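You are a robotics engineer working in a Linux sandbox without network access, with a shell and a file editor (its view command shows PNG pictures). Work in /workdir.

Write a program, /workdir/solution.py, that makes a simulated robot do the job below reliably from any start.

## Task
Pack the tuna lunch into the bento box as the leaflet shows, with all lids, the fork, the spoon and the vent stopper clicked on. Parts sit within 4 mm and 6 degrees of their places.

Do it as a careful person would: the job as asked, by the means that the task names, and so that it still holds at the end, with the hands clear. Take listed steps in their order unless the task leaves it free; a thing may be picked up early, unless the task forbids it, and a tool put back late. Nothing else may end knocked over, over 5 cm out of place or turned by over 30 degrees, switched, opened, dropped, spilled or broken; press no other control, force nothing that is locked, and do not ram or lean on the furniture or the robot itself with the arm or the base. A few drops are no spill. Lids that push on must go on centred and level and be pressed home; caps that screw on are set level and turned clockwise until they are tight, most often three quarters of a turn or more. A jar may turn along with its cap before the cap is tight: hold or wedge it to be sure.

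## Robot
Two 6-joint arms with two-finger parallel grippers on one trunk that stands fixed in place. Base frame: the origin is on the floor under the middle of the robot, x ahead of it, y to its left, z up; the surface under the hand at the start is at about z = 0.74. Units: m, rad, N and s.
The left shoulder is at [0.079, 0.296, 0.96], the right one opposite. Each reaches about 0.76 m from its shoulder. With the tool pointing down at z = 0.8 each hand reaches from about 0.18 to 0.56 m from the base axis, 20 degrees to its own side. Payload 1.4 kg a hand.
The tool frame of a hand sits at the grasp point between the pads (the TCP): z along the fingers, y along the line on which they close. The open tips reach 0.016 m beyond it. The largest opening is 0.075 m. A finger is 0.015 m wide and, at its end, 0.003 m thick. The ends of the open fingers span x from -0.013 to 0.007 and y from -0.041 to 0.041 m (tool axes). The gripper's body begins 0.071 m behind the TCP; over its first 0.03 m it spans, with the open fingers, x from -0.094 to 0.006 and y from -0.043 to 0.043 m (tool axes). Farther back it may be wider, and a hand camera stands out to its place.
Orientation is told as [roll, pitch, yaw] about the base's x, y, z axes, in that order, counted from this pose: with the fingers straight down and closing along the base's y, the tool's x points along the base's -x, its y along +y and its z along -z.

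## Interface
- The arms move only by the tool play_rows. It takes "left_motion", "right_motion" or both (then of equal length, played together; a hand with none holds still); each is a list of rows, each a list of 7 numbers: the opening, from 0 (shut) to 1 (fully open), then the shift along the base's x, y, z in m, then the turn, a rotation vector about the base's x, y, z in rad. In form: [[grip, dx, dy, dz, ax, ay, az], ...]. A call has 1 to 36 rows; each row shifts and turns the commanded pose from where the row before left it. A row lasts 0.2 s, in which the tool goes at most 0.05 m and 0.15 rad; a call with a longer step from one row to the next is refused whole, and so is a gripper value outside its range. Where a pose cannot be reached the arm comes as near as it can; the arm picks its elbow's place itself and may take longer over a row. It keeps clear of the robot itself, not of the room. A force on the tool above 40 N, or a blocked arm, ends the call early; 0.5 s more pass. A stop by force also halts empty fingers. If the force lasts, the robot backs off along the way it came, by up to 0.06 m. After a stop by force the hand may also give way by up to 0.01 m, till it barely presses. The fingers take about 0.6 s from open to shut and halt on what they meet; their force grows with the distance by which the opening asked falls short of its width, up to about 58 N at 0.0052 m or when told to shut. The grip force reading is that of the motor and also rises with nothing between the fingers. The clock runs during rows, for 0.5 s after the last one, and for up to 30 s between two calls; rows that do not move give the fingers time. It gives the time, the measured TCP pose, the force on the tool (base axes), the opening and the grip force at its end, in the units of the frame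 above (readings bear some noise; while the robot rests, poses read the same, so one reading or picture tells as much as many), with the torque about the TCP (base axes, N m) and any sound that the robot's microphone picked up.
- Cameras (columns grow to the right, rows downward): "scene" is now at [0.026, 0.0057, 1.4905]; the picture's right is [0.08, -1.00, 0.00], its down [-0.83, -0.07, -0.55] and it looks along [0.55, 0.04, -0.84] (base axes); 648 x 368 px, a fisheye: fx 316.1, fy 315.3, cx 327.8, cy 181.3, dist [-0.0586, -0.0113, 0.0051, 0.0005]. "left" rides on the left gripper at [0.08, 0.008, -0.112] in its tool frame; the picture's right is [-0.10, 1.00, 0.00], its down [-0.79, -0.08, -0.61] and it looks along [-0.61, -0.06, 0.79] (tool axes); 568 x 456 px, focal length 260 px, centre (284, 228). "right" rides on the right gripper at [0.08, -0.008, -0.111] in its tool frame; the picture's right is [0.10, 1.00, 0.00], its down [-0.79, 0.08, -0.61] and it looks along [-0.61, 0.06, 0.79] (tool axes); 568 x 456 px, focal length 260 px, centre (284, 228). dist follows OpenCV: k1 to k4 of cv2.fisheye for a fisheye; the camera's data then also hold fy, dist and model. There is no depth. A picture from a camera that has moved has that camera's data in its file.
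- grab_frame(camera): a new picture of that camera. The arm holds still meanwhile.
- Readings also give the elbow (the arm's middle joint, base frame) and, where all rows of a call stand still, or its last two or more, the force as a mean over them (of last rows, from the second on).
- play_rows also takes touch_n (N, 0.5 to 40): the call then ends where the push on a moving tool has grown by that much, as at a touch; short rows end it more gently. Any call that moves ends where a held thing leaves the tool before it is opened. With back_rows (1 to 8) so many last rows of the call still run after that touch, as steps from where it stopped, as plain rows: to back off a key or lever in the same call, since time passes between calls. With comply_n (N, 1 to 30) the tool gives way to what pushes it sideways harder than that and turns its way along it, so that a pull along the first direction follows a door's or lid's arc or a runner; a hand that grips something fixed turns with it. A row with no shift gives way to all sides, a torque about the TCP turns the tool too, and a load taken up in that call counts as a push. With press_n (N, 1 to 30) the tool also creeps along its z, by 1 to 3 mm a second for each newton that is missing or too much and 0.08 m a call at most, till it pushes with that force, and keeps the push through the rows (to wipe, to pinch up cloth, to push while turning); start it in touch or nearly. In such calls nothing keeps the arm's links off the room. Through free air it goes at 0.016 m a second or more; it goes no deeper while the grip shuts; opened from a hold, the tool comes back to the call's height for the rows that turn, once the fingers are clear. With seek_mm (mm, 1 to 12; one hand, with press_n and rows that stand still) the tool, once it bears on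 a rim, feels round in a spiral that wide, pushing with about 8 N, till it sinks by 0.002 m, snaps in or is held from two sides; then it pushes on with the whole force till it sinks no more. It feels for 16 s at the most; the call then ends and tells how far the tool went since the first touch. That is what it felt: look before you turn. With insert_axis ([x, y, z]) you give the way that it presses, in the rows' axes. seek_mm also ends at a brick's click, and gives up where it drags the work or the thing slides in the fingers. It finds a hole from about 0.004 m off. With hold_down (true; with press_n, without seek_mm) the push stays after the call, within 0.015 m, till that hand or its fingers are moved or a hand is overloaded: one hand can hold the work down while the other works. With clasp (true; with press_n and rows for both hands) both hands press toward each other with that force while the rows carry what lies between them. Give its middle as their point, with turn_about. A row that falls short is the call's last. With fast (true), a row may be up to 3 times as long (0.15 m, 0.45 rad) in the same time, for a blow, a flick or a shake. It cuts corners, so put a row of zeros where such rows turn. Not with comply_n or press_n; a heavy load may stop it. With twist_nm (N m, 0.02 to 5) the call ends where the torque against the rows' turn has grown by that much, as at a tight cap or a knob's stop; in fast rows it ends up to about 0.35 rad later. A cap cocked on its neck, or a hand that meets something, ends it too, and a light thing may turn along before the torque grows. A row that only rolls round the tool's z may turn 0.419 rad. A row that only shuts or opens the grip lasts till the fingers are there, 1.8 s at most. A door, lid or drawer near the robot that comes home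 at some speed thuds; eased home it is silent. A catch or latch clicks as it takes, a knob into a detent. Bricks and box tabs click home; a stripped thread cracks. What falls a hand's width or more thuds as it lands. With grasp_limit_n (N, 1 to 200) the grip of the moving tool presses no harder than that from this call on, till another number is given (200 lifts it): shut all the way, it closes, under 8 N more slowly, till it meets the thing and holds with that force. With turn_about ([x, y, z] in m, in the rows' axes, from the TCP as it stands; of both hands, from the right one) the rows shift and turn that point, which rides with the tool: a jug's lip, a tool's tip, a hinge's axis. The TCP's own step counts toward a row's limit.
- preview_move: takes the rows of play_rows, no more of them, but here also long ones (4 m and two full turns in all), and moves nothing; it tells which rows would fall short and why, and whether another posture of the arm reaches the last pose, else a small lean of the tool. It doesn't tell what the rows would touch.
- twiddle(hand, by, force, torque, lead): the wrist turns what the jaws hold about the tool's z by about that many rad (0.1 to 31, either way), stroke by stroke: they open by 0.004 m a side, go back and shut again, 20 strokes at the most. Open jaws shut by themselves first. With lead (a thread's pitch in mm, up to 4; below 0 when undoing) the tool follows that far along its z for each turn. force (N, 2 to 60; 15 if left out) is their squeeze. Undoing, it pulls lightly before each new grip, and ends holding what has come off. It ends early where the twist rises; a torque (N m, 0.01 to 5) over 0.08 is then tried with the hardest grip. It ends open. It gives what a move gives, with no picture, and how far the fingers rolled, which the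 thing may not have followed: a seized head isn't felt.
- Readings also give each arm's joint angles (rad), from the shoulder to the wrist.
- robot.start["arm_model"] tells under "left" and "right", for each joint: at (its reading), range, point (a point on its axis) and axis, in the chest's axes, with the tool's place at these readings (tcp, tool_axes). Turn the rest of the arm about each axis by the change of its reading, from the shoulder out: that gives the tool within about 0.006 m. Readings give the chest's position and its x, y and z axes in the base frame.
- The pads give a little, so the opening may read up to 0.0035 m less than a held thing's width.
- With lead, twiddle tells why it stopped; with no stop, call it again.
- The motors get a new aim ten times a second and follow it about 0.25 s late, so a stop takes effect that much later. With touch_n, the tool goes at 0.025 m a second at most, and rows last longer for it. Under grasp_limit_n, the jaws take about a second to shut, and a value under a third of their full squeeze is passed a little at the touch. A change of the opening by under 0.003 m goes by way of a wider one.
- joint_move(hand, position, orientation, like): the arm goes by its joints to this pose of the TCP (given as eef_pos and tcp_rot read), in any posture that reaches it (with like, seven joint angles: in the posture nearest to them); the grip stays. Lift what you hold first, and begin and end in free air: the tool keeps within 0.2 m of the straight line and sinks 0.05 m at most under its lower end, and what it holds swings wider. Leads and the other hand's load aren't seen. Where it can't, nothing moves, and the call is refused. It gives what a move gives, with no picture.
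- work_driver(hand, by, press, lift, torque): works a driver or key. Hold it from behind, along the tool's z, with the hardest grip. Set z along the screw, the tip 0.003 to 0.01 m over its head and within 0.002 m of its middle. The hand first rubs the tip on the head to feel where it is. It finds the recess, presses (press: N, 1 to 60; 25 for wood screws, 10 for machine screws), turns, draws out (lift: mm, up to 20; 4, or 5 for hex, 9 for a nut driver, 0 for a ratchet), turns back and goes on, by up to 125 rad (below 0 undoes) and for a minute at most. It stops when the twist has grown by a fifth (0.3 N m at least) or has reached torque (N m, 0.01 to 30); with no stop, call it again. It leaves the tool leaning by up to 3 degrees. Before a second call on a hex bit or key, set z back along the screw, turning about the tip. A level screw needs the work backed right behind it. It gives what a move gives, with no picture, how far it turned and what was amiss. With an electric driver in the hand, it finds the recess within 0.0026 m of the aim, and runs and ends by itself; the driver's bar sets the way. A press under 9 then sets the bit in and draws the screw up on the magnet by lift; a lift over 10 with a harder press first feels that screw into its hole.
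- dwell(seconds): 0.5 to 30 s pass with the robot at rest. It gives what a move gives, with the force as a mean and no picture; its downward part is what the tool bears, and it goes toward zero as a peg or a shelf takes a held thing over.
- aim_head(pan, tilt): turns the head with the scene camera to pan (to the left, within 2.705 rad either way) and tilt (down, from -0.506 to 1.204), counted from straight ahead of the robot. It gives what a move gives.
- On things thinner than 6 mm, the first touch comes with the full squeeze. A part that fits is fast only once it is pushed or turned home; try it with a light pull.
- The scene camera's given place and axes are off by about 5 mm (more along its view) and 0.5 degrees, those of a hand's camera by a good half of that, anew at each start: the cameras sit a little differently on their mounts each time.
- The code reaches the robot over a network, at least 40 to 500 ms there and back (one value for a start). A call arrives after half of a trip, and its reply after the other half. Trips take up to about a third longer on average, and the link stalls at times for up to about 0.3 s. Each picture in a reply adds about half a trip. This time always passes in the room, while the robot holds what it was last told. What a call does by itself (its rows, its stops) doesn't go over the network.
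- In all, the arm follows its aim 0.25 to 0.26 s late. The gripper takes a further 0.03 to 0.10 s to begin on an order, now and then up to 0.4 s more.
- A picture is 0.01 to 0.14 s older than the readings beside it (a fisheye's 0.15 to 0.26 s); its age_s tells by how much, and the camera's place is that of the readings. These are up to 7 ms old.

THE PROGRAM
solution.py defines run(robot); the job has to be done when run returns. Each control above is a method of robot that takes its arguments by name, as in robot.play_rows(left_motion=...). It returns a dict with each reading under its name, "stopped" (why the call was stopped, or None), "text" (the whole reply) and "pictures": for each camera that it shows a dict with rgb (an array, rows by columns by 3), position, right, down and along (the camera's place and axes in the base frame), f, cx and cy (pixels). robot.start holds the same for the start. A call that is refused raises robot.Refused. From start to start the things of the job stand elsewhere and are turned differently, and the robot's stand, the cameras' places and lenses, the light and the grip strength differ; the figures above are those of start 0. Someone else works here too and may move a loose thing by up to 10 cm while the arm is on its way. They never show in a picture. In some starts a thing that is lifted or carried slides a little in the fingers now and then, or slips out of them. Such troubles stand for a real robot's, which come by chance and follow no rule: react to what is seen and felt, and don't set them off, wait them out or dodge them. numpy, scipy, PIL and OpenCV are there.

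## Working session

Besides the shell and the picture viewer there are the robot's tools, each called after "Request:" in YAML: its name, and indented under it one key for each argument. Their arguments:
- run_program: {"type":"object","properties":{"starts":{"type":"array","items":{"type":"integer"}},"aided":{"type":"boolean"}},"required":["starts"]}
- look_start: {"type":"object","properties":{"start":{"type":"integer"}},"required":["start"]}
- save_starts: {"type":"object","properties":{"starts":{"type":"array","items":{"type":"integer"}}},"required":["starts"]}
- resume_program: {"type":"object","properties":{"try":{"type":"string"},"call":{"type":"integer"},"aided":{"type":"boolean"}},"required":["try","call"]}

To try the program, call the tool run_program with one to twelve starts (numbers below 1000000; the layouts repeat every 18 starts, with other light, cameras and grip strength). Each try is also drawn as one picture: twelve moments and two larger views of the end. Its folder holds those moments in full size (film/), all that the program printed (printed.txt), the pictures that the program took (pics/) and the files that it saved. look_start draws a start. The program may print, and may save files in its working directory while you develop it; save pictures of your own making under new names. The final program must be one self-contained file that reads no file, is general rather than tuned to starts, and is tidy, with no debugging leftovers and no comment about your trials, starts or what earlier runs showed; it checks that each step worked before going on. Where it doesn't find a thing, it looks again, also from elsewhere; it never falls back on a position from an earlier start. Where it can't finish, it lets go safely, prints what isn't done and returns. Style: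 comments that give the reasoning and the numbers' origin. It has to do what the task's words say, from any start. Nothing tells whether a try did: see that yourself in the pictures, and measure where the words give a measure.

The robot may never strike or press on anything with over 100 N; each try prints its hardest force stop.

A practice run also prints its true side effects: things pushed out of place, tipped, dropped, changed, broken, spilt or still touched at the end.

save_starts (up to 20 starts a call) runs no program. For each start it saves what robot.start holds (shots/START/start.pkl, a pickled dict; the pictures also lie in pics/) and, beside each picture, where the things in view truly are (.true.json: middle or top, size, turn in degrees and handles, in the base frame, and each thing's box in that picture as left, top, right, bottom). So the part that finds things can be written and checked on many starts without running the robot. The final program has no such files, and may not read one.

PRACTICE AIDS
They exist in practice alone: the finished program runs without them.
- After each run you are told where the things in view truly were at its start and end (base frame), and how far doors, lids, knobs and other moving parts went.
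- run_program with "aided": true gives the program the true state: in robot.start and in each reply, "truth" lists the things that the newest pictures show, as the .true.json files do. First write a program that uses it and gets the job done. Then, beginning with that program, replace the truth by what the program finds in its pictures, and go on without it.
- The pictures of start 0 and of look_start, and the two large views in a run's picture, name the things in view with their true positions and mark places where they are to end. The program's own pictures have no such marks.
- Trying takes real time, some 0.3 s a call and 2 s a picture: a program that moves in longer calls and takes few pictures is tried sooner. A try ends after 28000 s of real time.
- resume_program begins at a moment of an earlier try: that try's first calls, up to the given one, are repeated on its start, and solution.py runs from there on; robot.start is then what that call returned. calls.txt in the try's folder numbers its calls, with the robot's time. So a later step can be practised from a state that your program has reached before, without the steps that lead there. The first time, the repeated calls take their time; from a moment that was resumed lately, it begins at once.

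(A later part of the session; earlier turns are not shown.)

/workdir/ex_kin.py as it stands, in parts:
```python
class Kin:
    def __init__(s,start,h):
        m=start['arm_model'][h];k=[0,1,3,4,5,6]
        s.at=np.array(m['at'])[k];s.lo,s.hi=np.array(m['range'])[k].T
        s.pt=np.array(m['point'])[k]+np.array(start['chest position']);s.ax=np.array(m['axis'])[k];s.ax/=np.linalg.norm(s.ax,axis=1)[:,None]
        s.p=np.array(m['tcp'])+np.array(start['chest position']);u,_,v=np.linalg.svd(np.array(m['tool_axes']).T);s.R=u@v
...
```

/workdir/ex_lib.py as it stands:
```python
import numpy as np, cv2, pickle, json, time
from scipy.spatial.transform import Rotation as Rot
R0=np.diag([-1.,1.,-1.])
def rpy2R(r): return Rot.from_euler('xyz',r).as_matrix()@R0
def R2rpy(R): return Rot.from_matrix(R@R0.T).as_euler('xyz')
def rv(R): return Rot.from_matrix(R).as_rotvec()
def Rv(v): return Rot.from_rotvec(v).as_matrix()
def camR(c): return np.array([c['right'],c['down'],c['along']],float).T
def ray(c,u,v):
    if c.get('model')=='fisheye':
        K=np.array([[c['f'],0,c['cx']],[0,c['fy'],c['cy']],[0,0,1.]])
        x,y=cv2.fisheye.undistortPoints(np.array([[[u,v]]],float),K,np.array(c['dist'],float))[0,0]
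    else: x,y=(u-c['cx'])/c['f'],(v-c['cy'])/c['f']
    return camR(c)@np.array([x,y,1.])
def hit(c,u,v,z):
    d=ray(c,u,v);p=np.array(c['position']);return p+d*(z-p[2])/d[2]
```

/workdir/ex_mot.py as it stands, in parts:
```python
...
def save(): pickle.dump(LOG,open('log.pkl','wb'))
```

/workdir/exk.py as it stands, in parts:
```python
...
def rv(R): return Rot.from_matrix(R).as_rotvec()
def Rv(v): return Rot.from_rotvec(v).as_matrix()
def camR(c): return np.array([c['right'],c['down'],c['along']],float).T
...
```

```bash
cd /workdir; ls runs; for d in runs/00[456]*; do head -1 $d/printed.txt; tail -1 $d/printed.txt; done; head -52 runs/004*/printed.txt | cut -c1-130
```

```text
002_start3
003_start3
004_start13
004_start15
004_start3
2 vm /workdir/runs/004_start13 1797961231.4134986
271.8462541103363
2 vm /workdir/runs/004_start15 1797961233.9873836
299.91251039505005
2 vm /workdir/runs/004_start3 1797961232.7564945
254.9882481098175
==> runs/004_start13/printed.txt <==
2 vm /workdir/runs/004_start13 1797961231.4134986
left t 7.5 cmd [0.357 0.057 0.86 ] err [-1.  -0.5  0.8] [-0.2 -0.1  0.1] F [-3.7, 3.0, -0.3] gap 0.075 None
left t 8.3 cmd [0.358 0.057 0.86 ] err [-0.4 -0.3  1.5] [-0.3 -0.3  0.1] F [4.0, -4.6, 1.2] gap 0.075 None
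left t 9.2 cmd [0.359 0.057 0.86 ] err [-1.8 -0.9  0.6] [-0.3 -0.  -0.1] F [-2.0, 2.1, -0.2] gap 0.075 None
left t 10.0 cmd [0.36  0.057 0.86 ] err [-1.3 -1.4  0.6] [-0.3 -0.1 -0.1] F [-2.5, 0.6, -0.1] gap 0.075 None
left t 10.8 cmd [0.361 0.057 0.86 ] err [-1.6 -1.1  0.3] [-0.3 -0.  -0.1] F [-7.8, 6.5, -1.5] gap 0.075 None
left t 11.6 cmd [0.362 0.057 0.86 ] err [-1.  -0.7  0.2] [-0.3 -0.1 -0.1] F [-8.4, 5.8, 0.0] gap 0.075 None
left t 12.4 cmd [0.364 0.057 0.86 ] err [-0.7 -1.2  0. ] [-0.3 -0.1 -0.1] F [-3.1, 2.6, -0.2] gap 0.075 None
left t 13.3 cmd [0.366 0.057 0.86 ] err [-0.7 -1.7  0.5] [-0.3 -0.3 -0.1] F [5.3, -3.8, -0.6] gap 0.075 None
left t 14.1 cmd [0.365 0.057 0.86 ] err [-0.1 -1.9  0.5] [-0.3 -0.3 -0.1] F [-0.1, 0.1, 0.3] gap 0.075 None
left t 14.9 cmd [0.364 0.057 0.86 ] err [ 0.4 -1.8  0.1] [-0.3 -0.2 -0.2] F [0.8, -0.4, 0.7] gap 0.075 None
left t 15.8 cmd [0.363 0.057 0.86 ] err [ 1.3 -1.7  0. ] [-0.3 -0.2 -0.2] F [1.0, -0.4, -0.1] gap 0.075 None
left t 16.6 cmd [0.362 0.057 0.86 ] err [-0.1 -0.2 -1.7] [-0.   0.2 -0.2] F [3.2, -3.3, 1.8] gap 0.075 None
left t 17.4 cmd [0.361 0.057 0.86 ] err [-0.5  0.6 -2.6] [ 0.1  0.4 -0.3] F [2.9, -0.5, 0.6] gap 0.075 None
left t 18.2 cmd [0.36  0.057 0.86 ] err [ 0.   0.3 -2.4] [ 0.1  0.4 -0.3] F [6.0, -4.6, -0.6] gap 0.075 None
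left t 19.1 cmd [0.358 0.057 0.86 ] err [-0.3  1.4 -2.8] [ 0.2  0.5 -0.3] F [3.1, -1.5, -0.3] gap 0.075 None
left t 19.9 cmd [0.356 0.057 0.86 ] err [-0.3  1.4 -2.7] [ 0.2  0.5 -0.3] F [3.8, -3.4, 0.3] gap 0.075 None
left t 20.7 cmd [0.356 0.058 0.86 ] err [-0.5  0.4 -2.8] [ 0.3  0.6 -0.3] F [3.0, -1.6, 0.0] gap 0.075 None
left t 21.5 cmd [0.356 0.059 0.86 ] err [-0.9  0.8 -2.9] [ 0.3  0.6 -0.2] F [0.7, -0.6, 0.9] gap 0.075 None
left t 22.4 cmd [0.356 0.06  0.86 ] err [-0.9  0.6 -2.5] [ 0.2  0.5 -0.1] F [5.8, -4.0, 0.0] gap 0.075 None
left t 23.2 cmd [0.356 0.061 0.86 ] err [-1.2  0.2 -3. ] [ 0.2  0.5 -0.1] F [3.3, -2.0, -0.6] gap 0.075 None
left t 24.0 cmd [0.356 0.062 0.86 ] err [-1.7 -0.4 -3.2] [ 0.3  0.6 -0.1] F [2.1, -2.0, -0.4] gap 0.075 None
left t 24.8 cmd [0.356 0.063 0.86 ] err [-2.6 -0.5 -3.1] [ 0.3  0.6 -0.1] F [-2.1, 1.4, -1.0] gap 0.075 None
left t 25.7 cmd [0.356 0.065 0.86 ] err [-1.9 -0.8 -2.5] [ 0.2  0.4 -0.1] F [1.0, -0.7, 0.5] gap 0.075 None
left t 26.5 cmd [0.356 0.067 0.86 ] err [-2.2 -1.1 -2.3] [ 0.2  0.5 -0.1] F [1.3, -1.8, 0.3] gap 0.075 None
left t 27.3 cmd [0.356 0.066 0.86 ] err [-2.9 -0.7 -2.4] [ 0.3  0.6 -0.2] F [-2.0, 1.0, -0.1] gap 0.075 None
left t 28.1 cmd [0.356 0.065 0.86 ] err [-3.4 -0.1 -2.3] [ 0.3  0.6 -0.2] F [-7.0, 5.2, -1.2] gap 0.075 None
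left t 29.0 cmd [0.356 0.064 0.86 ] err [-2.5  1.  -1.9] [ 0.2  0.5 -0.2] F [-1.5, 0.7, -0.6] gap 0.075 None
left t 29.8 cmd [0.356 0.063 0.86 ] err [-1.2 -0.6 -0.3] [-0.1  0.  -0.2] F [3.8, -1.5, 0.7] gap 0.075 None
left t 30.6 cmd [0.356 0.062 0.86 ] err [-0.5  0.4  0.2] [-0.1 -0.1 -0.1] F [-1.8, 1.6, 0.2] gap 0.075 None
left t 31.5 cmd [0.356 0.061 0.86 ] err [-0.5  1.4  0.2] [-0.1 -0.1 -0.1] F [-2.1, 1.1, -1.0] gap 0.075 None
left t 32.3 cmd [0.356 0.059 0.86 ] err [0.1 1.3 0.2] [-0.2 -0.1 -0.1] F [-1.4, 2.6, -1.0] gap 0.075 None
left t 33.1 cmd [0.356 0.057 0.86 ] err [0.2 0.7 0.5] [-0.2 -0.2 -0.2] F [-2.0, 1.2, 0.6] gap 0.075 None
left t 33.9 cmd [0.356 0.057 0.861] err [ 0.5 -0.4  0.9] [-0.4 -0.2 -0.1] F [3.0, -0.7, 0.9] gap 0.075 None
left t 34.8 cmd [0.356 0.057 0.862] err [0.4 0.  0. ] [-0.2 -0.2 -0.1] F [-1.4, 1.8, -1.2] gap 0.075 None
left t 35.6 cmd [0.356 0.057 0.863] err [-0.2  0.7 -0.4] [-0.2 -0.1 -0.1] F [-2.7, 2.3, -0.3] gap 0.075 None
left t 36.4 cmd [0.356 0.057 0.864] err [1.2 0.2 0.4] [-0.2 -0.2  0.1] F [4.6, -4.1, 0.5] gap 0.075 None
left t 37.2 cmd [0.356 0.057 0.865] err [ 0.   0.  -0.9] [-0.2 -0.1 -0.1] F [-0.3, 1.0, -0.4] gap 0.075 None
left t 38.1 cmd [0.356 0.057 0.866] err [-0.4  0.3 -1.7] [-0.2 -0.  -0. ] F [-0.6, 0.2, -0.5] gap 0.075 None
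left t 38.9 cmd [0.356 0.057 0.868] err [-0.4  0.  -2.3] [-0.1  0.1 -0. ] F [-2.4, 2.8, -1.2] gap 0.075 None
left t 39.7 cmd [0.356 0.057 0.87 ] err [-1.1  0.2 -3.1] [ 0.1  0.2 -0.1] F [0.6, 0.1, -0.8] gap 0.075 None
left t 40.5 cmd [0.356 0.057 0.869] err [-0.4  0.4 -2.4] [-0.   0.2 -0.1] F [-3.0, 2.2, -0.7] gap 0.075 None
left t 41.4 cmd [0.356 0.057 0.868] err [-0.5  0.2 -0.9] [-0.   0.2 -0.1] F [4.4, -2.9, 0.4] gap 0.075 None
left t 42.2 cmd [0.356 0.057 0.867] err [-0.5  0.3 -0.2] [-0.   0.2 -0.1] F [1.6, 0.5, 0.9] gap 0.075 None
left t 43.0 cmd [0.356 0.057 0.866] err [-0.6  0.2  0.4] [-0.   0.2 -0.1] F [1.3, 0.0, 0.7] gap 0.075 None
left t 43.9 cmd [0.356 0.057 0.865] err [-0.7 -0.1  0.3] [-0.1  0.1 -0.1] F [1.1, -0.1, 1.2] gap 0.075 None
left t 44.7 cmd [0.356 0.057 0.864] err [-0.5  0.1  0.8] [-0.1  0.1 -0.1] F [1.1, -0.9, 0.0] gap 0.075 None
left t 45.5 cmd [0.356 0.057 0.862] err [-0.2 -0.2  2.1] [-0.2 -0.1 -0.1] F [1.1, 0.4, 0.2] gap 0.075 None
left t 46.3 cmd [0.356 0.057 0.86 ] err [ 0.2 -0.6  3.3] [-0.2 -0.2 -0.1] F [0.3, -0.4, 1.0] gap 0.075 None
271.8462541103363

==> runs/004_start15/printed.txt <==
2 vm /workdir/runs/004_start15 1797961233.9873836
left t 7.7 cmd [0.363 0.093 0.86 ] err [-3.   1.   1.6] [-0.3 -0.1  0.5] F [-6.7, 3.4, 1.0] gap 0.0752 None
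left t 8.8 cmd [0.364 0.093 0.86 ] err [-2.3 -0.7  1.7] [-0.3 -0.1  0.1] F [-2.7, 2.0, -1.1] gap 0.0752 None
left t 9.8 cmd [0.365 0.093 0.86 ] err [-2.2 -1.1  1.4] [-0.4 -0.2  0.2] F [-3.4, 2.5, -0.5] gap 0.0752 None
left t 10.8 cmd [0.366 0.093 0.86 ] err [-2.1 -1.3  1.5] [-0.4 -0.3  0.2] F [-6.2, 3.6, -0.7] gap 0.0752 None
left t 11.9 cmd [0.367 0.093 0.86 ] err [-1.4 -2.3  1.3] [-0.4 -0.3  0.2] F [-1.2, 1.4, -1.2] gap 0.0752 None
left t 13.0 cmd [0.368 0.093 0.86 ] err [-1.8 -1.6  0.8] [-0.4 -0.4  0.1] F [-3.8, 0.2, 0.4] gap 0.0752 None
left t 14.0 cmd [0.37  0.093 0.86 ] err [-1.1 -1.1  1.3] [-0.4 -0.3  0.2] F [-2.2, 1.3, 0.2] gap 0.0752 None
left t 14.9 cmd [0.372 0.093 0.86 ] err [-1.1 -1.5  1. ] [-0.4 -0.2  0.1] F [-5.7, 3.1, -0.2] gap 0.0752 None
left t 16.0 cmd [0.371 0.093 0.86 ] err [-0.4 -1.2  1.4] [-0.4 -0.2  0.1] F [-1.5, 1.1, 0.1] gap 0.0752 None
left t 17.1 cmd [0.37  0.093 0.86 ] err [ 0.3 -1.8  1.4] [-0.3 -0.3  0.1] F [0.4, -1.0, 1.2] gap 0.0752 None
left t 18.1 cmd [0.369 0.093 0.86 ] err [ 0.1 -1.5  0.7] [-0.3 -0.1 -0.1] F [1.6, -0.7, 0.1] gap 0.0752 None
left t 19.1 cmd [0.368 0.093 0.86 ] err [-0.6 -0.2 -0.3] [-0.   0.2 -0.1] F [8.2, -5.4, 0.7] gap 0.0752 None
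left t 20.3 cmd [0.367 0.093 0.86 ] err [-0.6  0.  -1. ] [ 0.   0.3 -0.1] F [2.1, -1.4, 0.1] gap 0.0752 None
left t 21.3 cmd [0.366 0.093 0.86 ] err [-0.6  0.1 -1.7] [ 0.   0.3 -0.2] F [6.4, -2.9, 0.7] gap 0.0752 None
left t 22.3 cmd [0.364 0.093 0.86 ] err [-0.6  0.5 -1.6] [ 0.1  0.4 -0.1] F [2.5, -1.5, 0.3] gap 0.0752 None
left t 23.3 cmd [0.362 0.093 0.86 ] err [-0.2  0.9 -1.3] [ 0.1  0.4 -0.1] F [2.4, -1.5, 0.5] gap 0.0752 None
left t 24.4 cmd [0.362 0.094 0.86 ] err [ 0.1  0.4 -1.3] [ 0.2  0.5 -0.1] F [3.5, -1.3, -0.5] gap 0.0752 None
left t 25.5 cmd [0.362 0.095 0.86 ] err [ 0.1 -0.6 -1.4] [ 0.2  0.5 -0.1] F [2.1, -1.6, 0.5] gap 0.0752 None
left t 26.6 cmd [0.362 0.096 0.86 ] err [-0.4 -0.5 -1.5] [0.1 0.4 0.1] F [1.9, -2.2, -0.4] gap 0.0752 None
left t 27.6 cmd [0.362 0.097 0.86 ] err [-0.5 -0.8 -1.4] [0.1 0.4 0.2] F [6.1, -4.6, 0.4] gap 0.0752 None
left t 28.6 cmd [0.362 0.098 0.86 ] err [-1.6 -0.5 -2. ] [0.1 0.4 0.2] F [3.8, -3.1, 0.7] gap 0.0752 None
left t 29.7 cmd [0.362 0.099 0.86 ] err [-1.5 -1.1 -2. ] [0.1 0.5 0.1] F [1.9, -3.0, 0.5] gap 0.0752 None
left t 30.8 cmd [0.362 0.101 0.86 ] err [-1.  -1.  -1.7] [0.1 0.4 0.2] F [1.9, -2.9, -0.3] gap 0.0752 None
left t 31.9 cmd [0.362 0.103 0.86 ] err [-1.8 -1.1 -1.2] [0.1 0.4 0.1] F [2.2, -2.3, 0.2] gap 0.0752 None
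left t 32.9 cmd [0.362 0.102 0.86 ] err [-2.3 -1.5 -1.7] [ 0.1  0.4 -0.2] F [-5.8, 3.3, 0.3] gap 0.0752 None
left t 34.0 cmd [0.362 0.101 0.86 ] err [-1.7  0.4 -1.2] [0.1 0.4 0.1] F [0.0, -0.4, -0.4] gap 0.0752 None
left t 35.0 cmd [0.362 0.1   0.86 ] err [-1.6  0.3 -1. ] [ 0.1  0.3 -0.1] F [-1.7, 1.4, -0.5] gap 0.0752 None
left t 36.1 cmd [0.362 0.099 0.86 ] err [-1.9  0.8 -0.9] [ 0.   0.2 -0.1] F [-0.3, 0.8, -1.4] gap 0.0752 None
left t 37.1 cmd [0.362 0.098 0.86 ] err [-0.2  0.4  0.4] [-0.2 -0.  -0.1] F [-1.7, 1.7, -0.9] gap 0.0752 None
left t 38.2 cmd [0.362 0.097 0.86 ] err [-0.3  0.6  0.6] [-0.2 -0.1 -0.1] F [-3.3, 1.5, 0.2] gap 0.0752 None
left t 39.2 cmd [0.362 0.095 0.86 ] err [-0.2  0.1  1.4] [-0.3 -0.3 -0.2] F [-2.8, 2.1, -0.2] gap 0.0752 None
left t 40.3 cmd [0.362 0.093 0.86 ] err [0.7 0.1 1.2] [-0.4 -0.3 -0.1] F [-2.6, 2.1, -0.2] gap 0.0752 None
left t 41.3 cmd [0.362 0.093 0.861] err [0.8 0.2 0.3] [-0.4 -0.3 -0.1] F [-1.5, 2.6, -0.2] gap 0.0752 None
left t 42.3 cmd [0.362 0.093 0.862] err [ 0.4  0.6 -0.4] [-0.4 -0.2 -0.1] F [-1.5, 1.5, -0.8] gap 0.0752 None
left t 43.4 cmd [0.362 0.093 0.863] err [-0.3  0.8 -1.4] [-0.3 -0.  -0.1] F [-6.9, 6.1, -1.5] gap 0.0752 None
left t 44.4 cmd [0.362 0.093 0.864] err [ 1.1  1.7 -0.7] [-0.3 -0.1  0.1] F [4.6, -3.1, -1.1] gap 0.0752 None
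left t 45.5 cmd [0.362 0.093 0.865] err [ 0.2  0.6 -1.6] [-0.2  0.1 -0.1] F [-0.6, 1.4, -1.4] gap 0.0752 None
left t 46.5 cmd [0.362 0.093 0.866] err [-0.2  1.5 -1.5] [-0.1  0.1 -0.1] F [-2.4, 1.0, -2.5] gap 0.0752 None
left t 47.7 cmd [0.362 0.093 0.868] err [-0.7  1.1 -3. ] [ 0.   0.3 -0.1] F [-4.9, 3.5, -2.1] gap 0.0752 None
left t 48.7 cmd [0.362 0.093 0.87 ] err [-0.7  1.7 -4. ] [ 0.   0.3 -0.1] F [0.6, -1.1, -1.0] gap 0.0752 None
left t 49.7 cmd [0.362 0.093 0.869] err [-0.3  1.  -2.1] [ 0.   0.3 -0.1] F [-0.4, 1.6, -0.3] gap 0.0752 None
left t 50.8 cmd [0.362 0.093 0.868] err [ 0.   1.4 -1.1] [-0.   0.2 -0.1] F [0.0, 0.0, -0.4] gap 0.0752 None
left t 51.8 cmd [0.362 0.093 0.867] err [-0.1  1.1 -0.1] [-0.   0.2 -0.1] F [-1.4, 1.0, -0.1] gap 0.0752 None
left t 52.8 cmd [0.362 0.093 0.866] err [-0.4  0.6  1. ] [-0.   0.2 -0.1] F [3.1, -1.5, 1.0] gap 0.0752 None
left t 53.9 cmd [0.362 0.093 0.865] err [0.  0.7 1.8] [-0.   0.2 -0.1] F [-0.6, 0.3, 0.0] gap 0.0752 None
left t 54.9 cmd [0.362 0.093 0.864] err [ 0.6 -0.1  2.3] [-0.3 -0.  -0.1] F [2.3, -1.8, 1.3] gap 0.0752 None
left t 55.9 cmd [0.362 0.093 0.862] err [1.5 0.2 2.9] [-0.3 -0.1  0.1] F [1.9, -1.9, 3.7] gap 0.0752 None
left t 57.0 cmd [0.362 0.093 0.86 ] err [ 1.4 -1.   3.6] [-0.4 -0.2 -0.1] F [4.4, -1.2, 1.1] gap 0.0752 None
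299.91251039505005

==> runs/004_start3/printed.txt <==
2 vm /workdir/runs/004_start3 1797961232.7564945
left t 7.3 cmd [0.412 0.103 0.86 ] err [ 1.3  0.7 -0.1] [-0.4 -0.3  0.7] F [-10.7, 5.9, -0.7] gap 0.075 None
left t 8.1 cmd [0.413 0.103 0.86 ] err [ 0.  -0.3  0.5] [-0.3 -0.3  0.5] F [-3.9, 1.5, 0.1] gap 0.075 None
left t 8.9 cmd [0.414 0.103 0.86 ] err [-0.3 -0.6  0.9] [-0.4 -0.4  0.5] F [-3.0, 2.7, -0.9] gap 0.075 None
left t 9.7 cmd [0.415 0.103 0.86 ] err [ 0.1 -0.5  0.8] [-0.4 -0.4  0.5] F [-3.9, 2.2, 0.5] gap 0.075 None
left t 10.5 cmd [0.416 0.103 0.86 ] err [ 0.  -1.   1.3] [-0.4 -0.4  0.5] F [-3.5, 1.2, -0.8] gap 0.075 None
left t 11.3 cmd [0.417 0.103 0.86 ] err [ 0.1 -0.7  1.2] [-0.3 -0.3  0.5] F [-5.2, 1.8, -0.4] gap 0.075 None
left t 12.1 cmd [0.419 0.103 0.86 ] err [-0.6 -1.3  1.5] [-0.3 -0.3  0.5] F [-3.4, 1.9, 0.0] gap 0.075 None
left t 12.9 cmd [0.421 0.103 0.86 ] err [-0.1 -1.9  1.9] [-0.4 -0.3  0.3] F [-4.8, 1.9, -0.6] gap 0.075 None
left t 13.7 cmd [0.42  0.103 0.86 ] err [ 1.1 -2.2  2. ] [-0.5 -0.4  0.3] F [-0.3, 1.2, -0.3] gap 0.075 None
left t 14.4 cmd [0.419 0.103 0.86 ] err [ 0.3 -1.4  0.9] [-0.3 -0.1  0.3] F [4.0, -2.6, 0.6] gap 0.075 None
left t 15.2 cmd [0.418 0.103 0.86 ] err [-1.3  0.3 -1.7] [0.  0.4 0.3] F [3.6, -2.3, 0.2] gap 0.075 None
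left t 16.0 cmd [0.417 0.103 0.86 ] err [-0.4  0.4 -1.8] [0.  0.4 0.3] F [2.3, -1.8, -0.3] gap 0.075 None
left t 16.8 cmd [0.416 0.103 0.86 ] err [-1.9 -0.3 -2.6] [0.1 0.5 0.1] F [11.6, -5.2, 0.0] gap 0.075 None
left t 17.6 cmd [0.415 0.103 0.86 ] err [-0.8  1.4 -3.9] [0.1 0.5 0.2] F [9.0, -3.2, 0.7] gap 0.075 None
left t 18.4 cmd [0.413 0.103 0.86 ] err [-1.3  0.7 -3.3] [0.1 0.5 0.1] F [11.5, -5.1, -0.6] gap 0.075 None
left t 19.2 cmd [0.411 0.103 0.86 ] err [-1.   1.8 -2.9] [0.2 0.6 0.1] F [4.7, -1.9, 0.4] gap 0.075 None
left t 20.0 cmd [0.411 0.104 0.86 ] err [-1.   1.5 -2.6] [0.2 0.6 0.1] F [5.1, -2.4, -0.4] gap 0.075 None
left t 20.8 cmd [0.411 0.105 0.86 ] err [-1.2  0.3 -2.8] [0.2 0.6 0.1] F [3.0, -1.6, -0.5] gap 0.075 None
left t 21.6 cmd [0.411 0.106 0.86 ] err [-1.2  0.5 -2.6] [0.2 0.6 0.2] F [3.7, -0.7, 0.6] gap 0.075 None
left t 22.3 cmd [0.411 0.107 0.86 ] err [-1.  -0.1 -2.7] [0.2 0.6 0.2] F [2.3, -1.1, -0.6] gap 0.075 None
left t 23.1 cmd [0.411 0.108 0.86 ] err [-1.5 -0.6 -2.8] [0.2 0.6 0.3] F [-0.9, 0.2, -0.9] gap 0.075 None
left t 23.9 cmd [0.411 0.109 0.86 ] err [-2.7 -1.5 -3.3] [0.2 0.6 0.2] F [-6.5, 3.4, -1.1] gap 0.075 None
left t 24.7 cmd [0.411 0.111 0.86 ] err [-1.3 -1.5 -2.6] [0.1 0.5 0.2] F [1.0, -1.0, -0.4] gap 0.075 None
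left t 25.5 cmd [0.411 0.113 0.86 ] err [-1.3 -1.7 -2. ] [0.1 0.4 0.2] F [3.0, -2.1, -0.2] gap 0.075 None
left t 26.3 cmd [0.411 0.112 0.86 ] err [-2.  -0.  -2.5] [0.1 0.5 0.2] F [1.4, -1.5, -0.7] gap 0.075 None
left t 27.1 cmd [0.411 0.111 0.86 ] err [-2.4  0.3 -2.3] [0.2 0.6 0.2] F [1.9, -1.7, -0.5] gap 0.075 None
left t 27.9 cmd [0.411 0.11  0.86 ] err [-2.4  0.9 -2.6] [0.1 0.5 0.2] F [-0.1, -0.1, 0.2] gap 0.075 None
left t 28.6 cmd [0.411 0.109 0.86 ] err [-2.7  1.2 -2.4] [0.1 0.5 0.1] F [-1.5, 1.0, -0.4] gap 0.075 None
left t 29.4 cmd [0.411 0.108 0.86 ] err [-1.   0.9 -0.9] [-0.   0.2  0.1] F [-5.0, 3.2, 0.1] gap 0.075 None
left t 30.3 cmd [0.411 0.107 0.86 ] err [0.7 1.7 0.3] [-0.2 -0.1  0.2] F [4.7, -3.1, -0.1] gap 0.075 None
left t 31.1 cmd [0.411 0.105 0.86 ] err [-0.1  1.3 -0.1] [-0.2 -0.   0.2] F [-8.2, 5.1, -1.1] gap 0.075 None
left t 31.9 cmd [0.411 0.103 0.86 ] err [1.4 0.8 1.5] [-0.4 -0.4 -0. ] F [-2.3, 1.7, -0.2] gap 0.075 None
left t 32.7 cmd [0.411 0.103 0.861] err [1.2 0.7 0.7] [-0.4 -0.4 -0. ] F [-3.1, 2.1, -1.5] gap 0.075 None
left t 33.5 cmd [0.411 0.103 0.862] err [1.1 1.  0.2] [-0.4 -0.4 -0. ] F [-2.2, 1.1, -0.6] gap 0.075 None
left t 34.3 cmd [0.411 0.103 0.863] err [0.7 0.7 0.2] [-0.2 -0.2  0.1] F [-9.7, 6.7, -1.6] gap 0.075 None
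left t 35.0 cmd [0.411 0.103 0.864] err [ 0.9  1.1 -0.3] [-0.2 -0.2  0.1] F [-1.4, 2.2, -0.2] gap 0.075 None
left t 35.8 cmd [0.411 0.103 0.865] err [ 0.2  0.8 -0.9] [-0.2 -0.1  0.1] F [-0.4, 0.5, -0.6] gap 0.075 None
left t 36.6 cmd [0.411 0.103 0.866] err [0.7 0.3 0. ] [-0.2 -0.1  0.1] F [-2.2, 2.0, 0.0] gap 0.075 None
left t 37.4 cmd [0.411 0.103 0.868] err [ 0.1  0.9 -1.4] [-0.1  0.1  0.1] F [-0.5, 0.8, -0.9] gap 0.075 None
left t 38.2 cmd [0.411 0.103 0.87 ] err [ 0.8  0.5 -0.9] [-0.2 -0.   0.1] F [-1.0, 2.0, -0.2] gap 0.075 None
left t 39.0 cmd [0.411 0.103 0.869] err [ 0.9 -0.  -0.1] [-0.2 -0.1  0.1] F [1.5, 0.0, 0.9] gap 0.075 None
left t 39.8 cmd [0.411 0.103 0.868] err [ 0.8 -0.   1. ] [-0.2 -0.1  0.1] F [1.1, 0.8, -1.0] gap 0.075 None
left t 40.6 cmd [0.411 0.103 0.867] err [0.  0.1 1.1] [-0.1  0.1  0.1] F [-3.5, 3.5, -0.1] gap 0.075 None
left t 41.4 cmd [0.411 0.103 0.866] err [ 0.5 -0.2  2. ] [-0.2 -0.1  0.1] F [-1.0, -0.1, 0.3] gap 0.075 None
left t 42.1 cmd [0.411 0.103 0.865] err [0.1 0.5 1.4] [-0.2 -0.   0.1] F [1.9, -0.4, 0.7] gap 0.075 None
left t 42.9 cmd [0.411 0.103 0.864] err [0.2 0.2 2.2] [-0.2 -0.   0.1] F [1.0, 0.4, 0.1] gap 0.075 None
left t 43.7 cmd [0.411 0.103 0.862] err [0.4 0.4 2.7] [-0.2 -0.1  0.2] F [-0.5, -0.6, -0.2] gap 0.075 None
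left t 44.5 cmd [0.411 0.103 0.86 ] err [0.4 0.3 3.9] [-0.2 -0.2  0.2] F [0.5, -0.1, 0.5] gap 0.075 None
254.9882481098175
```

```bash
cd /workdir
cat > ld.py <<'E'
from exk import *
def load(d):
    L=pickle.load(open(d+'/log.pkl','rb'));out=[];last=L[0][2];prev=None
    for n,k,r in L:
        if n=='grab_frame':
            c=k['camera'];out.append(dict(cam=c,pic=r['pictures'][c],truth={t['name']:t for t in r.get('truth',[])},rd=last,prev=prev,tag=r.get('tag')))
        elif 'left_eef_pos' in r: prev=last;last=r
    return L[0][2],out
E
python3 -c "
from ld import *
from PIL import Image
s,P=load('runs/004_start13')
o=None
for i,p in enumerate(P):
    c=p['truth'].get('bento box',{}).get('centre')
    if c!=o: print(i,p['cam'],p['rd']['time_s'],c,p['rd'][p['cam']+'_eef_pos'],p['rd'][p['cam']+'_contact_force'])
    o=c
s,P=load('runs/004_start3')
W=Image.new('RGB',(7*240,8*135))
for i,p in enumerate(P): W.paste(Image.fromarray(p['pic']['rgb'][:320]).resize((240,135)),((i%7)*240,(i//7)*135))
W.save('v/a.png')
"
```

```text
0 left 48.0 [0.364, -0.029, 0.771] [0.3693, 0.0625, 0.8789] [2.0, -1.7, 0.7]
```

View /workdir/v/a.png

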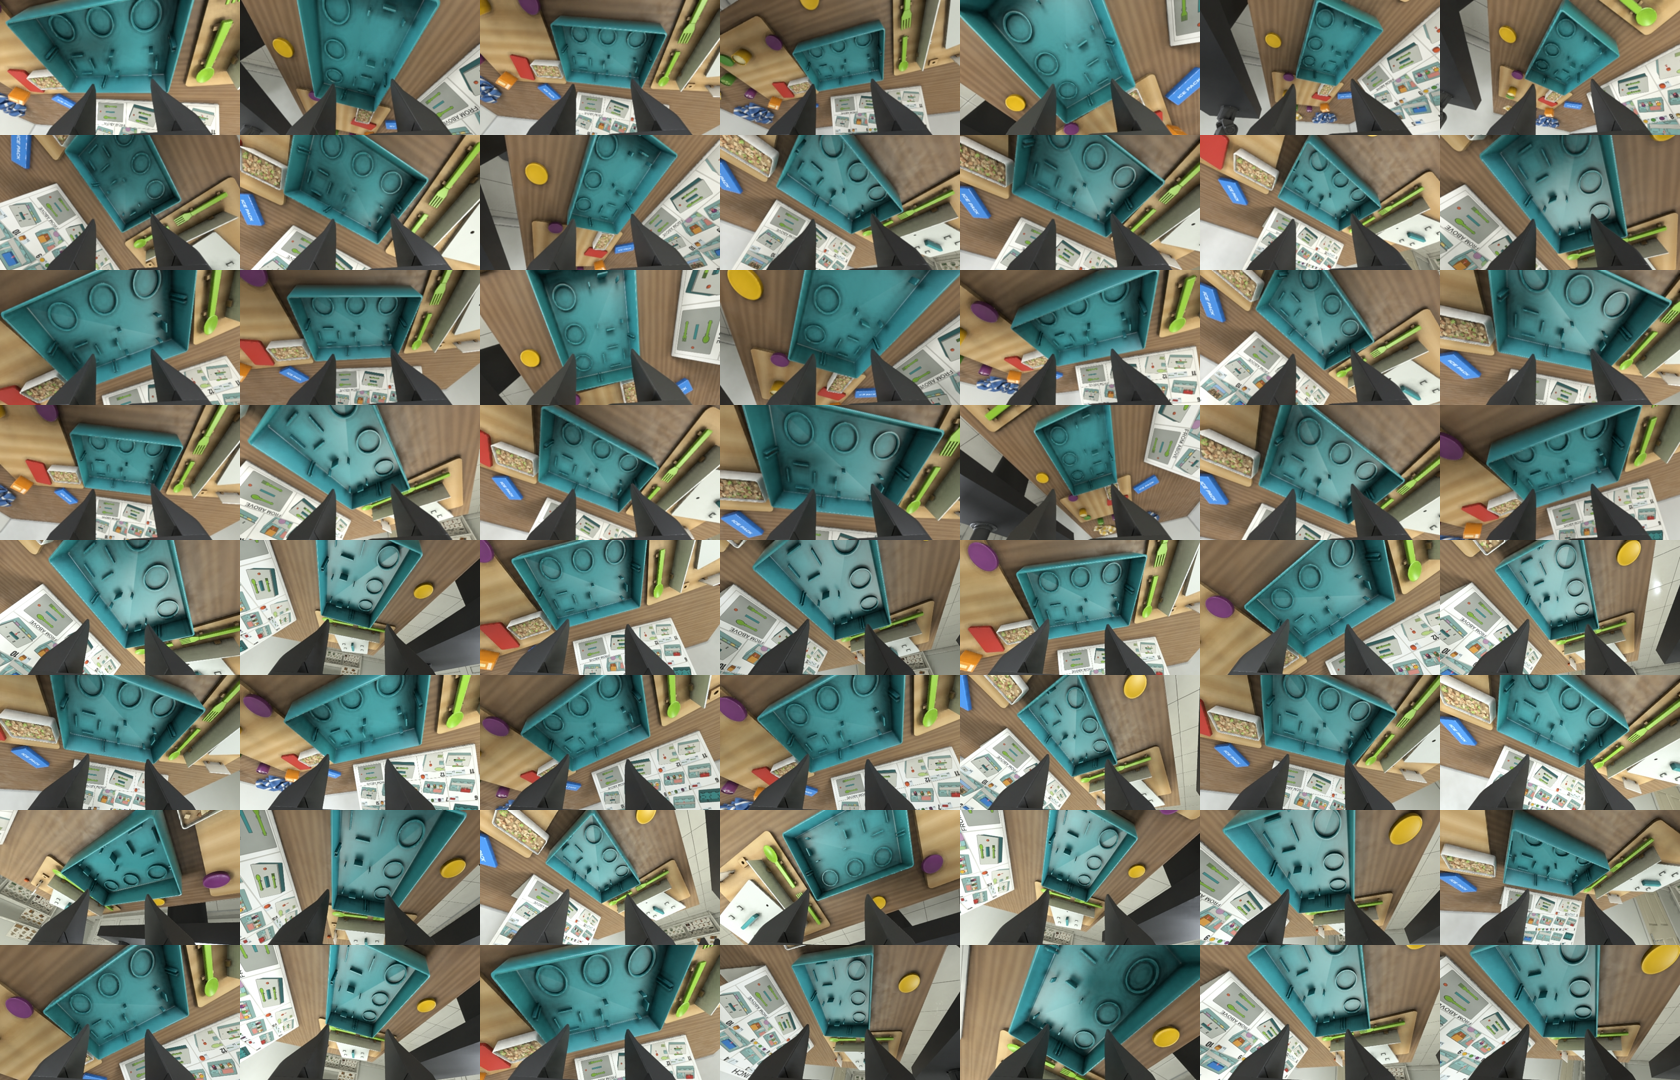

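```bash
cd /workdir; cat > ex_vis.py <<'E'
def pose(R=np.eye(3),p=(0,0,0)):
    T=np.eye(4);T[:3,:3]=R;T[:3,3]=p;return T
def inv(T): return pose(T[:3,:3].T,-T[:3,:3].T@T[:3,3])
def app(T,X): return np.asarray(X)@T[:3,:3].T+T[:3,3]
def Rz(a): return Rv([0,0,a])
def flat(x,y,z,yaw=0): return pose(Rz(yaw),(x,y,z))
def unit(v): return v/np.maximum(np.linalg.norm(v,axis=-1,keepdims=True),1e-12)
def rrect(a,b,r=0,n=5,at=(0,0)):
    if r<=0: return np.array([[a,-b],[a,b],[-a,b],[-a,-b]],float)+at
    out=[]
    for k,(sx,sy) in enumerate(((1,1),(-1,1),(-1,-1),(1,-1))):
        t=(k+np.linspace(0,1,n+1))*np.pi/2
        out.append(np.c_[sx*(a-r)+r*np.cos(t),sy*(b-r)+r*np.sin(t)])
    return np.vstack(out)+at
def disc(r,n=32,at=(0,0)):
    t=np.arange(n)*2*np.pi/n;return r/np.cos(np.pi/n)**0.5*np.c_[np.cos(t),np.sin(t)]+at
def side_normals(poly):
    d=unit(np.roll(poly,-1,0)-poly);return np.c_[d[:,1],-d[:,0],np.zeros(len(d))]
def planes(poly,z0,z1):
    n=side_normals(poly)
    return np.vstack([n,[0,0,1],[0,0,-1]]),np.r_[(n[:,:2]*poly).sum(1),z1,-z0]
def span(pl,X,D):
    d=D@pl[0].T;s=pl[1]-X@pl[0].T
    t=s/np.where(np.abs(d)<1e-9,1e-9,d)
    return np.where(d<=-1e-9,t,-9).max(1),np.where(d>-1e-9,t,9).min(1)
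class Solid:
    def __init__(s,poly,z0,z1,colour,bevel=0.,inner=None,floor=None,step=0.003,weight=1.):
        s.colour=colour;s.out=planes(poly,z0,z1);s.cav=None if inner is None else planes(inner,floor,z1+1)
        s.verts=np.vstack([np.c_[poly,np.full(len(poly),z)] for z in (z0,z1)])
        s.mid=s.verts.mean(0);s.rad=np.linalg.norm(s.verts-s.mid,axis=1).max()
        E=[];up=np.array([0,0,1.])
        def add(a,b,n1,n2,kind):
            L=np.linalg.norm(b-a);k=max(1,int(round(L/step)))
            for f in (np.arange(k)+.5)/k: E.append(np.r_[a+(b-a)*f,(b-a)/L,n1,n2,kind,bevel,weight*min(1,L/k/0.003)])
        for P,sg,za in ((poly,1,z0),(inner,-1,floor)):
            if P is None: continue
            N=side_normals(P)*sg
            for i in range(len(P)):
                a,b=P[i],P[(i+1)%len(P)]
                add(np.r_[a,z1],np.r_[b,z1],N[i],up,0)
                add(np.r_[a,za],np.r_[b,za],N[i],-up*sg,0 if sg>0 else 2)
                sharp=N[i-1]@N[i]<0.7
                if sg>0 or sharp: add(np.r_[a,za],np.r_[a,z1],N[i-1],N[i],(0 if sharp else 1) if sg>0 else 2)
        s.E=np.array(E)
    def depth(s,X,D,L):
        """first distance along rays at which they pass through material (inf if none)"""
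        out=np.full(len(X),np.inf);v=s.mid-X;t=np.clip((v*D).sum(1),0,L)
        k=np.flatnonzero(((v-D*t[:,None])**2).sum(1)<s.rad**2)
        if not len(k): return out
        a,b=span(s.out,X[k],D[k]);a=np.maximum(a,0);b=np.minimum(b,L[k]);ln=b-a
        if s.cav is not None:
            c,d=span(s.cav,X[k],D[k]);c=np.maximum(c,a);d=np.minimum(d,b);ln=ln-np.maximum(d-c,0)
            a=np.where((d>c)&(c<=a+1e-6),d,a)
        out[k]=np.where(ln>0.0003,a,np.inf);return out
class Model:
    def __init__(s,solids):
        s.solids=solids;s.E=np.vstack([x.E for x in solids]);s.col=np.concatenate([[x.colour]*len(x.E) for x in solids])
        s.verts=np.vstack([x.verts for x in solids])
def cast(world,X,D,L):
    best=np.full(len(X),np.inf);col=np.full(len(X),-1)
    for m,T in world:
        Xo=(X-T[:3,3])@T[:3,:3];Do=D@T[:3,:3]
        for so in m.solids:
            t=so.depth(Xo,Do,L);k=t<best;best[k]=t[k];col[k]=so.colour
    return best,col
class View:
    def __init__(s,pic):
        s.c=pic;s.T=pose(camR(pic),pic['position']);s.rgb=pic['rgb'];s.h,s.w=s.rgb.shape[:2]
        s.img=cv2.GaussianBlur(s.rgb.astype(np.float32),(0,0),0.6);s.maps={}
    def project(s,X):
        c=s.c;z=np.maximum(X[:,2],1e-3);x,y=X[:,0]/z,X[:,1]/z
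        if c.get('model')=='fisheye':
            r=np.maximum(np.hypot(x,y),1e-9);t=np.arctan(r);k=c['dist'];g=t*(1+t**2*(k[0]+t**2*(k[1]+t**2*(k[2]+t**2*k[3]))))/r;x,y=x*g,y*g
        return np.c_[c['f']*x+c['cx']+OFF,c.get('fy',c['f'])*y+c['cy']+OFF]
    def likeness(s,col):
        if col not in s.maps: s.maps[col]=likeness(s,col)
        return s.maps[col]
OFF=-0.5
TEAL=0
def likeness(v,col):
    hsv=cv2.cvtColor(v.img/255,cv2.COLOR_RGB2HSV)
    return (np.clip((35-np.abs(hsv[...,0]-182))/10,0,1)*np.clip((hsv[...,1]-0.12)/0.12,0,1)).astype(np.float32)
def visible(view,model,T,world):
    """T: model in camera frame; world: [(model,T in camera frame)] incl. itself."""
    E=model.E;R=T[:3,:3];P=app(T,E[:,:3]);t=E[:,3:6]@R.T;n1=E[:,6:9]@R.T;n2=E[:,9:12]@R.T;kind=E[:,12];bev=E[:,13:14]
    D=unit(-P);f1=(n1*D).sum(1)>0;f2=(n2*D).sum(1)>0;sil=(f1!=f2)&(kind<2)
    ok=(sil|(f1&f2&(kind!=1)))&(P[:,2]>0.03)
    m=unit(np.cross(t,D));m*=np.sign((m*(n1+n2)).sum(1))[:,None]
    Q=P+np.where((kind==0)[:,None],bev*(np.where(sil[:,None],m,unit(n1+n2))-n1-n2),0)
    uv=view.project(Q);ok&=(uv[:,0]>3)&(uv[:,0]<view.w-4)&(uv[:,1]>3)&(uv[:,1]<view.h-4)&(np.abs((t*D).sum(1))<0.97)
    k=np.flatnonzero(ok);L=np.linalg.norm(P[k],axis=1)
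    k=k[np.isinf(cast(world,P[k]+0.0003*unit(n1+n2)[k],D[k],L)[0])]
    far=cast(world,np.zeros((len(k),3)),unit(P[k]+0.0015*m[k]),np.full(len(k),2.))[1]
    far=np.where(sil[k],far,model.col[k])
    Q,m,t,uv=Q[k],m[k],t[k],uv[k]
    tt=unit(view.project(Q+1e-4*t)-uv);n=np.c_[tt[:,1],-tt[:,0]];n*=np.sign(((view.project(Q+1e-4*m)-uv)*n).sum(1))[:,None]
    return dict(X=app(inv(T),Q),uv=uv,n=n,t=tt,col=model.col[k],far=far,w=E[k,14],k=k,sil=sil[k])
def sample(img,uv): return cv2.remap(img,uv[...,0].astype(np.float32),uv[...,1].astype(np.float32),cv2.INTER_LINEAR,borderMode=cv2.BORDER_REPLICATE)
def candidates(view,S,reach):
    o=np.arange(-reach-3,reach+4.);uv=S['uv'][:,None]+S['n'][:,None]*o[None,:,None]
    I=sum(sample(view.img,uv+S['t'][:,None]*j) for j in (-1,0,1))/3
    G=np.linalg.norm(I[:,2:]-I[:,:-2],axis=2)/2;G=np.pad(G,((0,0),(1,1)))
    c,l,r=G[:,3:-3],G[:,2:-4],G[:,4:-2];peak=(c>l)&(c>=r)
    pos=o[3:-3]+np.clip(0.5*(l-r)/np.minimum(l-2*c+r,-1e-6),-.5,.5)
    rel=c/(np.linalg.norm(I[:,3:-3],axis=2)+30)
    q=peak*rel**2/(rel**2+0.03**2)
    cls=S['col']!=S['far']
    for col in np.unique(S['col']):
        k=S['col']==col;A=sample(view.likeness(col),uv[k]);a=np.maximum(A[:,1:-5],A[:,:-6]);b=np.minimum(A[:,5:-1],A[:,6:])
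        q[k]*=np.where(cls[k,None],np.clip(a-b,0,1),0.5*np.minimum(a,b))
    inside=(uv[:,3:-3,0]>2)&(uv[:,3:-3,0]<view.w-3)&(uv[:,3:-3,1]>2)&(uv[:,3:-3,1]<view.h-3)
    return pos,q*inside
def jac(view,X,n):
    uv=view.project(X);g=np.stack([((view.project(X+1e-5*e)-uv)*n).sum(1)/1e-5 for e in np.eye(3)],1)
    return uv,g
def twist(x,c): 
    R=Rv(x[3:]);return pose(R,x[:3]+c-R@c)
def fit(view,model,T,others=(),sig=(0.02,0.1),reaches=(40,15,5,3),only_outline=False):
    for reach in reaches:
        S=visible(view,model,T,[(model,T),*others])
        if reach>6 or only_outline:
            k=S['col']!=S['far'];S={a:b[k] for a,b in S.items()}
        if len(S['uv'])<10: return None
        pos,q=candidates(view,S,reach)
        for s in np.geomspace(reach*0.7,max(0.6,reach/6),6):
            X=app(T,S['X']);uv,g=jac(view,X,S['n']);c=X.mean(0);J=np.c_[g,np.cross(X-c,g)]
            d=pos-((uv-S['uv'])*S['n']).sum(1)[:,None];W=q/(1+(d/s)**2)**2;j=W.argmax(1);i=np.arange(len(j));w=W[i,j]*S['w'];r=d[i,j]
            H=(J.T*w)@J/s**2*0.2+np.diag(np.repeat(1/np.array(sig)**2,3));T=twist(np.linalg.solve(H,(J.T*w)@r/s**2*0.2),c)@T
    return dict(T=T,S=S,r=r,w=w,H=H,c=c,score=w.sum()/S['w'].sum())
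def draw(view,items,scale=3,crop=None):
    im=cv2.resize(view.rgb,None,fx=scale,fy=scale,interpolation=cv2.INTER_CUBIC)
    for m,T in items:
        S=visible(view,m,T,items)
        for u,c,f in zip(S['uv'],S['col'],S['far']): cv2.circle(im,tuple(np.round(((u+.5)*scale-.5)*16).astype(int)),12,(255,0,0) if c!=f else (255,255,0),-1,cv2.LINE_AA,4)
    if crop: im=im[crop[1]*scale:crop[3]*scale,crop[0]*scale:crop[2]*scale]
    return im
def show(ims,out='v/a.png',cols=1):
    if not isinstance(ims,list): ims=[ims]
    h=max(i.shape[0] for i in ims);w=max(i.shape[1] for i in ims);W=np.zeros((h*((len(ims)+cols-1)//cols),w*cols,3),np.uint8)
    for k,i in enumerate(ims): W[k//cols*h:k//cols*h+i.shape[0],k%cols*w:k%cols*w+i.shape[1]]=i
    cv2.imwrite(out,W[...,::-1])
E
cat ex_lib.py ex_kin.py ex_vis.py > exk.py; cat > t1.py <<'E'
from ld import *
BOX=Model([Solid(rrect(.128,.088,.008),0,.062,TEAL,0.0005,rrect(.125,.085,.005),0.003)])
res={}
for st in (3,13,15):
    s,P=load(f'runs/004_start{st}');t0=time.time();out=[]
    for i,p in enumerate(P):
        v=View(p['pic']);b=p['truth']['bento box'];B=flat(*b['centre'][:2],0.74,np.radians(b['yaw']))
        F=fit(v,BOX,inv(v.T)@B,only_outline=True);C=B@inv(F['T']);out.append(C)
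        if i%7==0: print(st,i,p['cam'],round(F['score'],2),((C[:3,3]-v.T[:3,3])*1000).round(1),np.degrees(rv(v.T[:3,:3].T@C[:3,:3])).round(1))
        if st==3 and i==14: show(draw(v,[(BOX,F['T'])],3,(0,0,568,300)))
    print((time.time()-t0)/len(P));res[st]=out
pickle.dump(res,open('cams0.pkl','wb'))
E
python3 t1.py
```

```text
3 0 left 0.6 [ 1.7 -0.2 -0.4] [ 0.1 -0.7 -0.1]
3 7 left 0.8 [ 2.4  4.7 -0.6] [ 0.2 -0.7 -0.1]
3 14 left 0.61 [ 0.8 -1.  -3.1] [-0.2 -0.2 -0.4]
3 21 left 0.54 [-5.6 -1.6 -5.4] [-1.2 -0.2  0. ]
3 28 right 0.73 [-0.5  5.7 -5.6] [-1.5  0.8 -2.6]
3 35 right 0.58 [ 2.4  2.6 -1.9] [-1.   2.2 -1.3]
3 42 right 0.37 [-0.5 11.9 10.4] [ 2.7  1.8 -3.6]
3 49 right 0.67 [-9.8  0.6 -5.9] [-1.5  3.8 -0.9]
0.03126394748687744
13 0 left 0.62 [-0.5 -3.3 -5.2] [-1.3 -0.4 -0. ]
13 7 left 0.53 [-3.2 -4.1 -5.6] [-1.6  0.2  0.8]
13 14 left 0.53 [ 0.6 -9.8 -5.3] [-0.7  0.5  0.1]
13 21 left 0.8 [-1.6 -0.1 -8.7] [-1.3 -1.1 -0.6]
13 28 right 0.76 [-19.3   0.9  -9. ] [-2.7 -5.5  1.9]
13 35 right 0.75 [-16.7  -2.1  -4.7] [-2.6 -5.6  0.4]
13 42 right 0.45 [-5.8  9.1 -1.5] [-2.1 -0.4  5.6]
13 49 right 0.57 [-13.6  -2.2   4.3] [ 0.2 -5.2  0.1]
0.026588397366659983
15 0 left 0.65 [ -9.9 -10.5  -6.5] [-3.6  1.9  0.4]
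15 7 left 0.72 [-11.5  -2.6   1.5] [-0.1  3.2  1.9]
15 14 left 0.58 [-19.    3.7   4.9] [-1.6  3.6  0.6]
15 21 left 0.6 [-5.   3.3  3.2] [3.  0.8 0.6]
15 28 right 0.59 [ 5.2 -7.8 -1.8] [0.6 0.2 1.1]
15 35 right 0.63 [ 4.8 -1.9  3.3] [2.1 0.  1.1]
15 42 right 0.61 [-1.6 -5.6 -4.2] [-0.3 -0.8 -0.4]
15 49 right 0.5 [ -1.6 -10.9  -7. ] [-0.1 -0.2 -1.1]
0.030142792633601596
```

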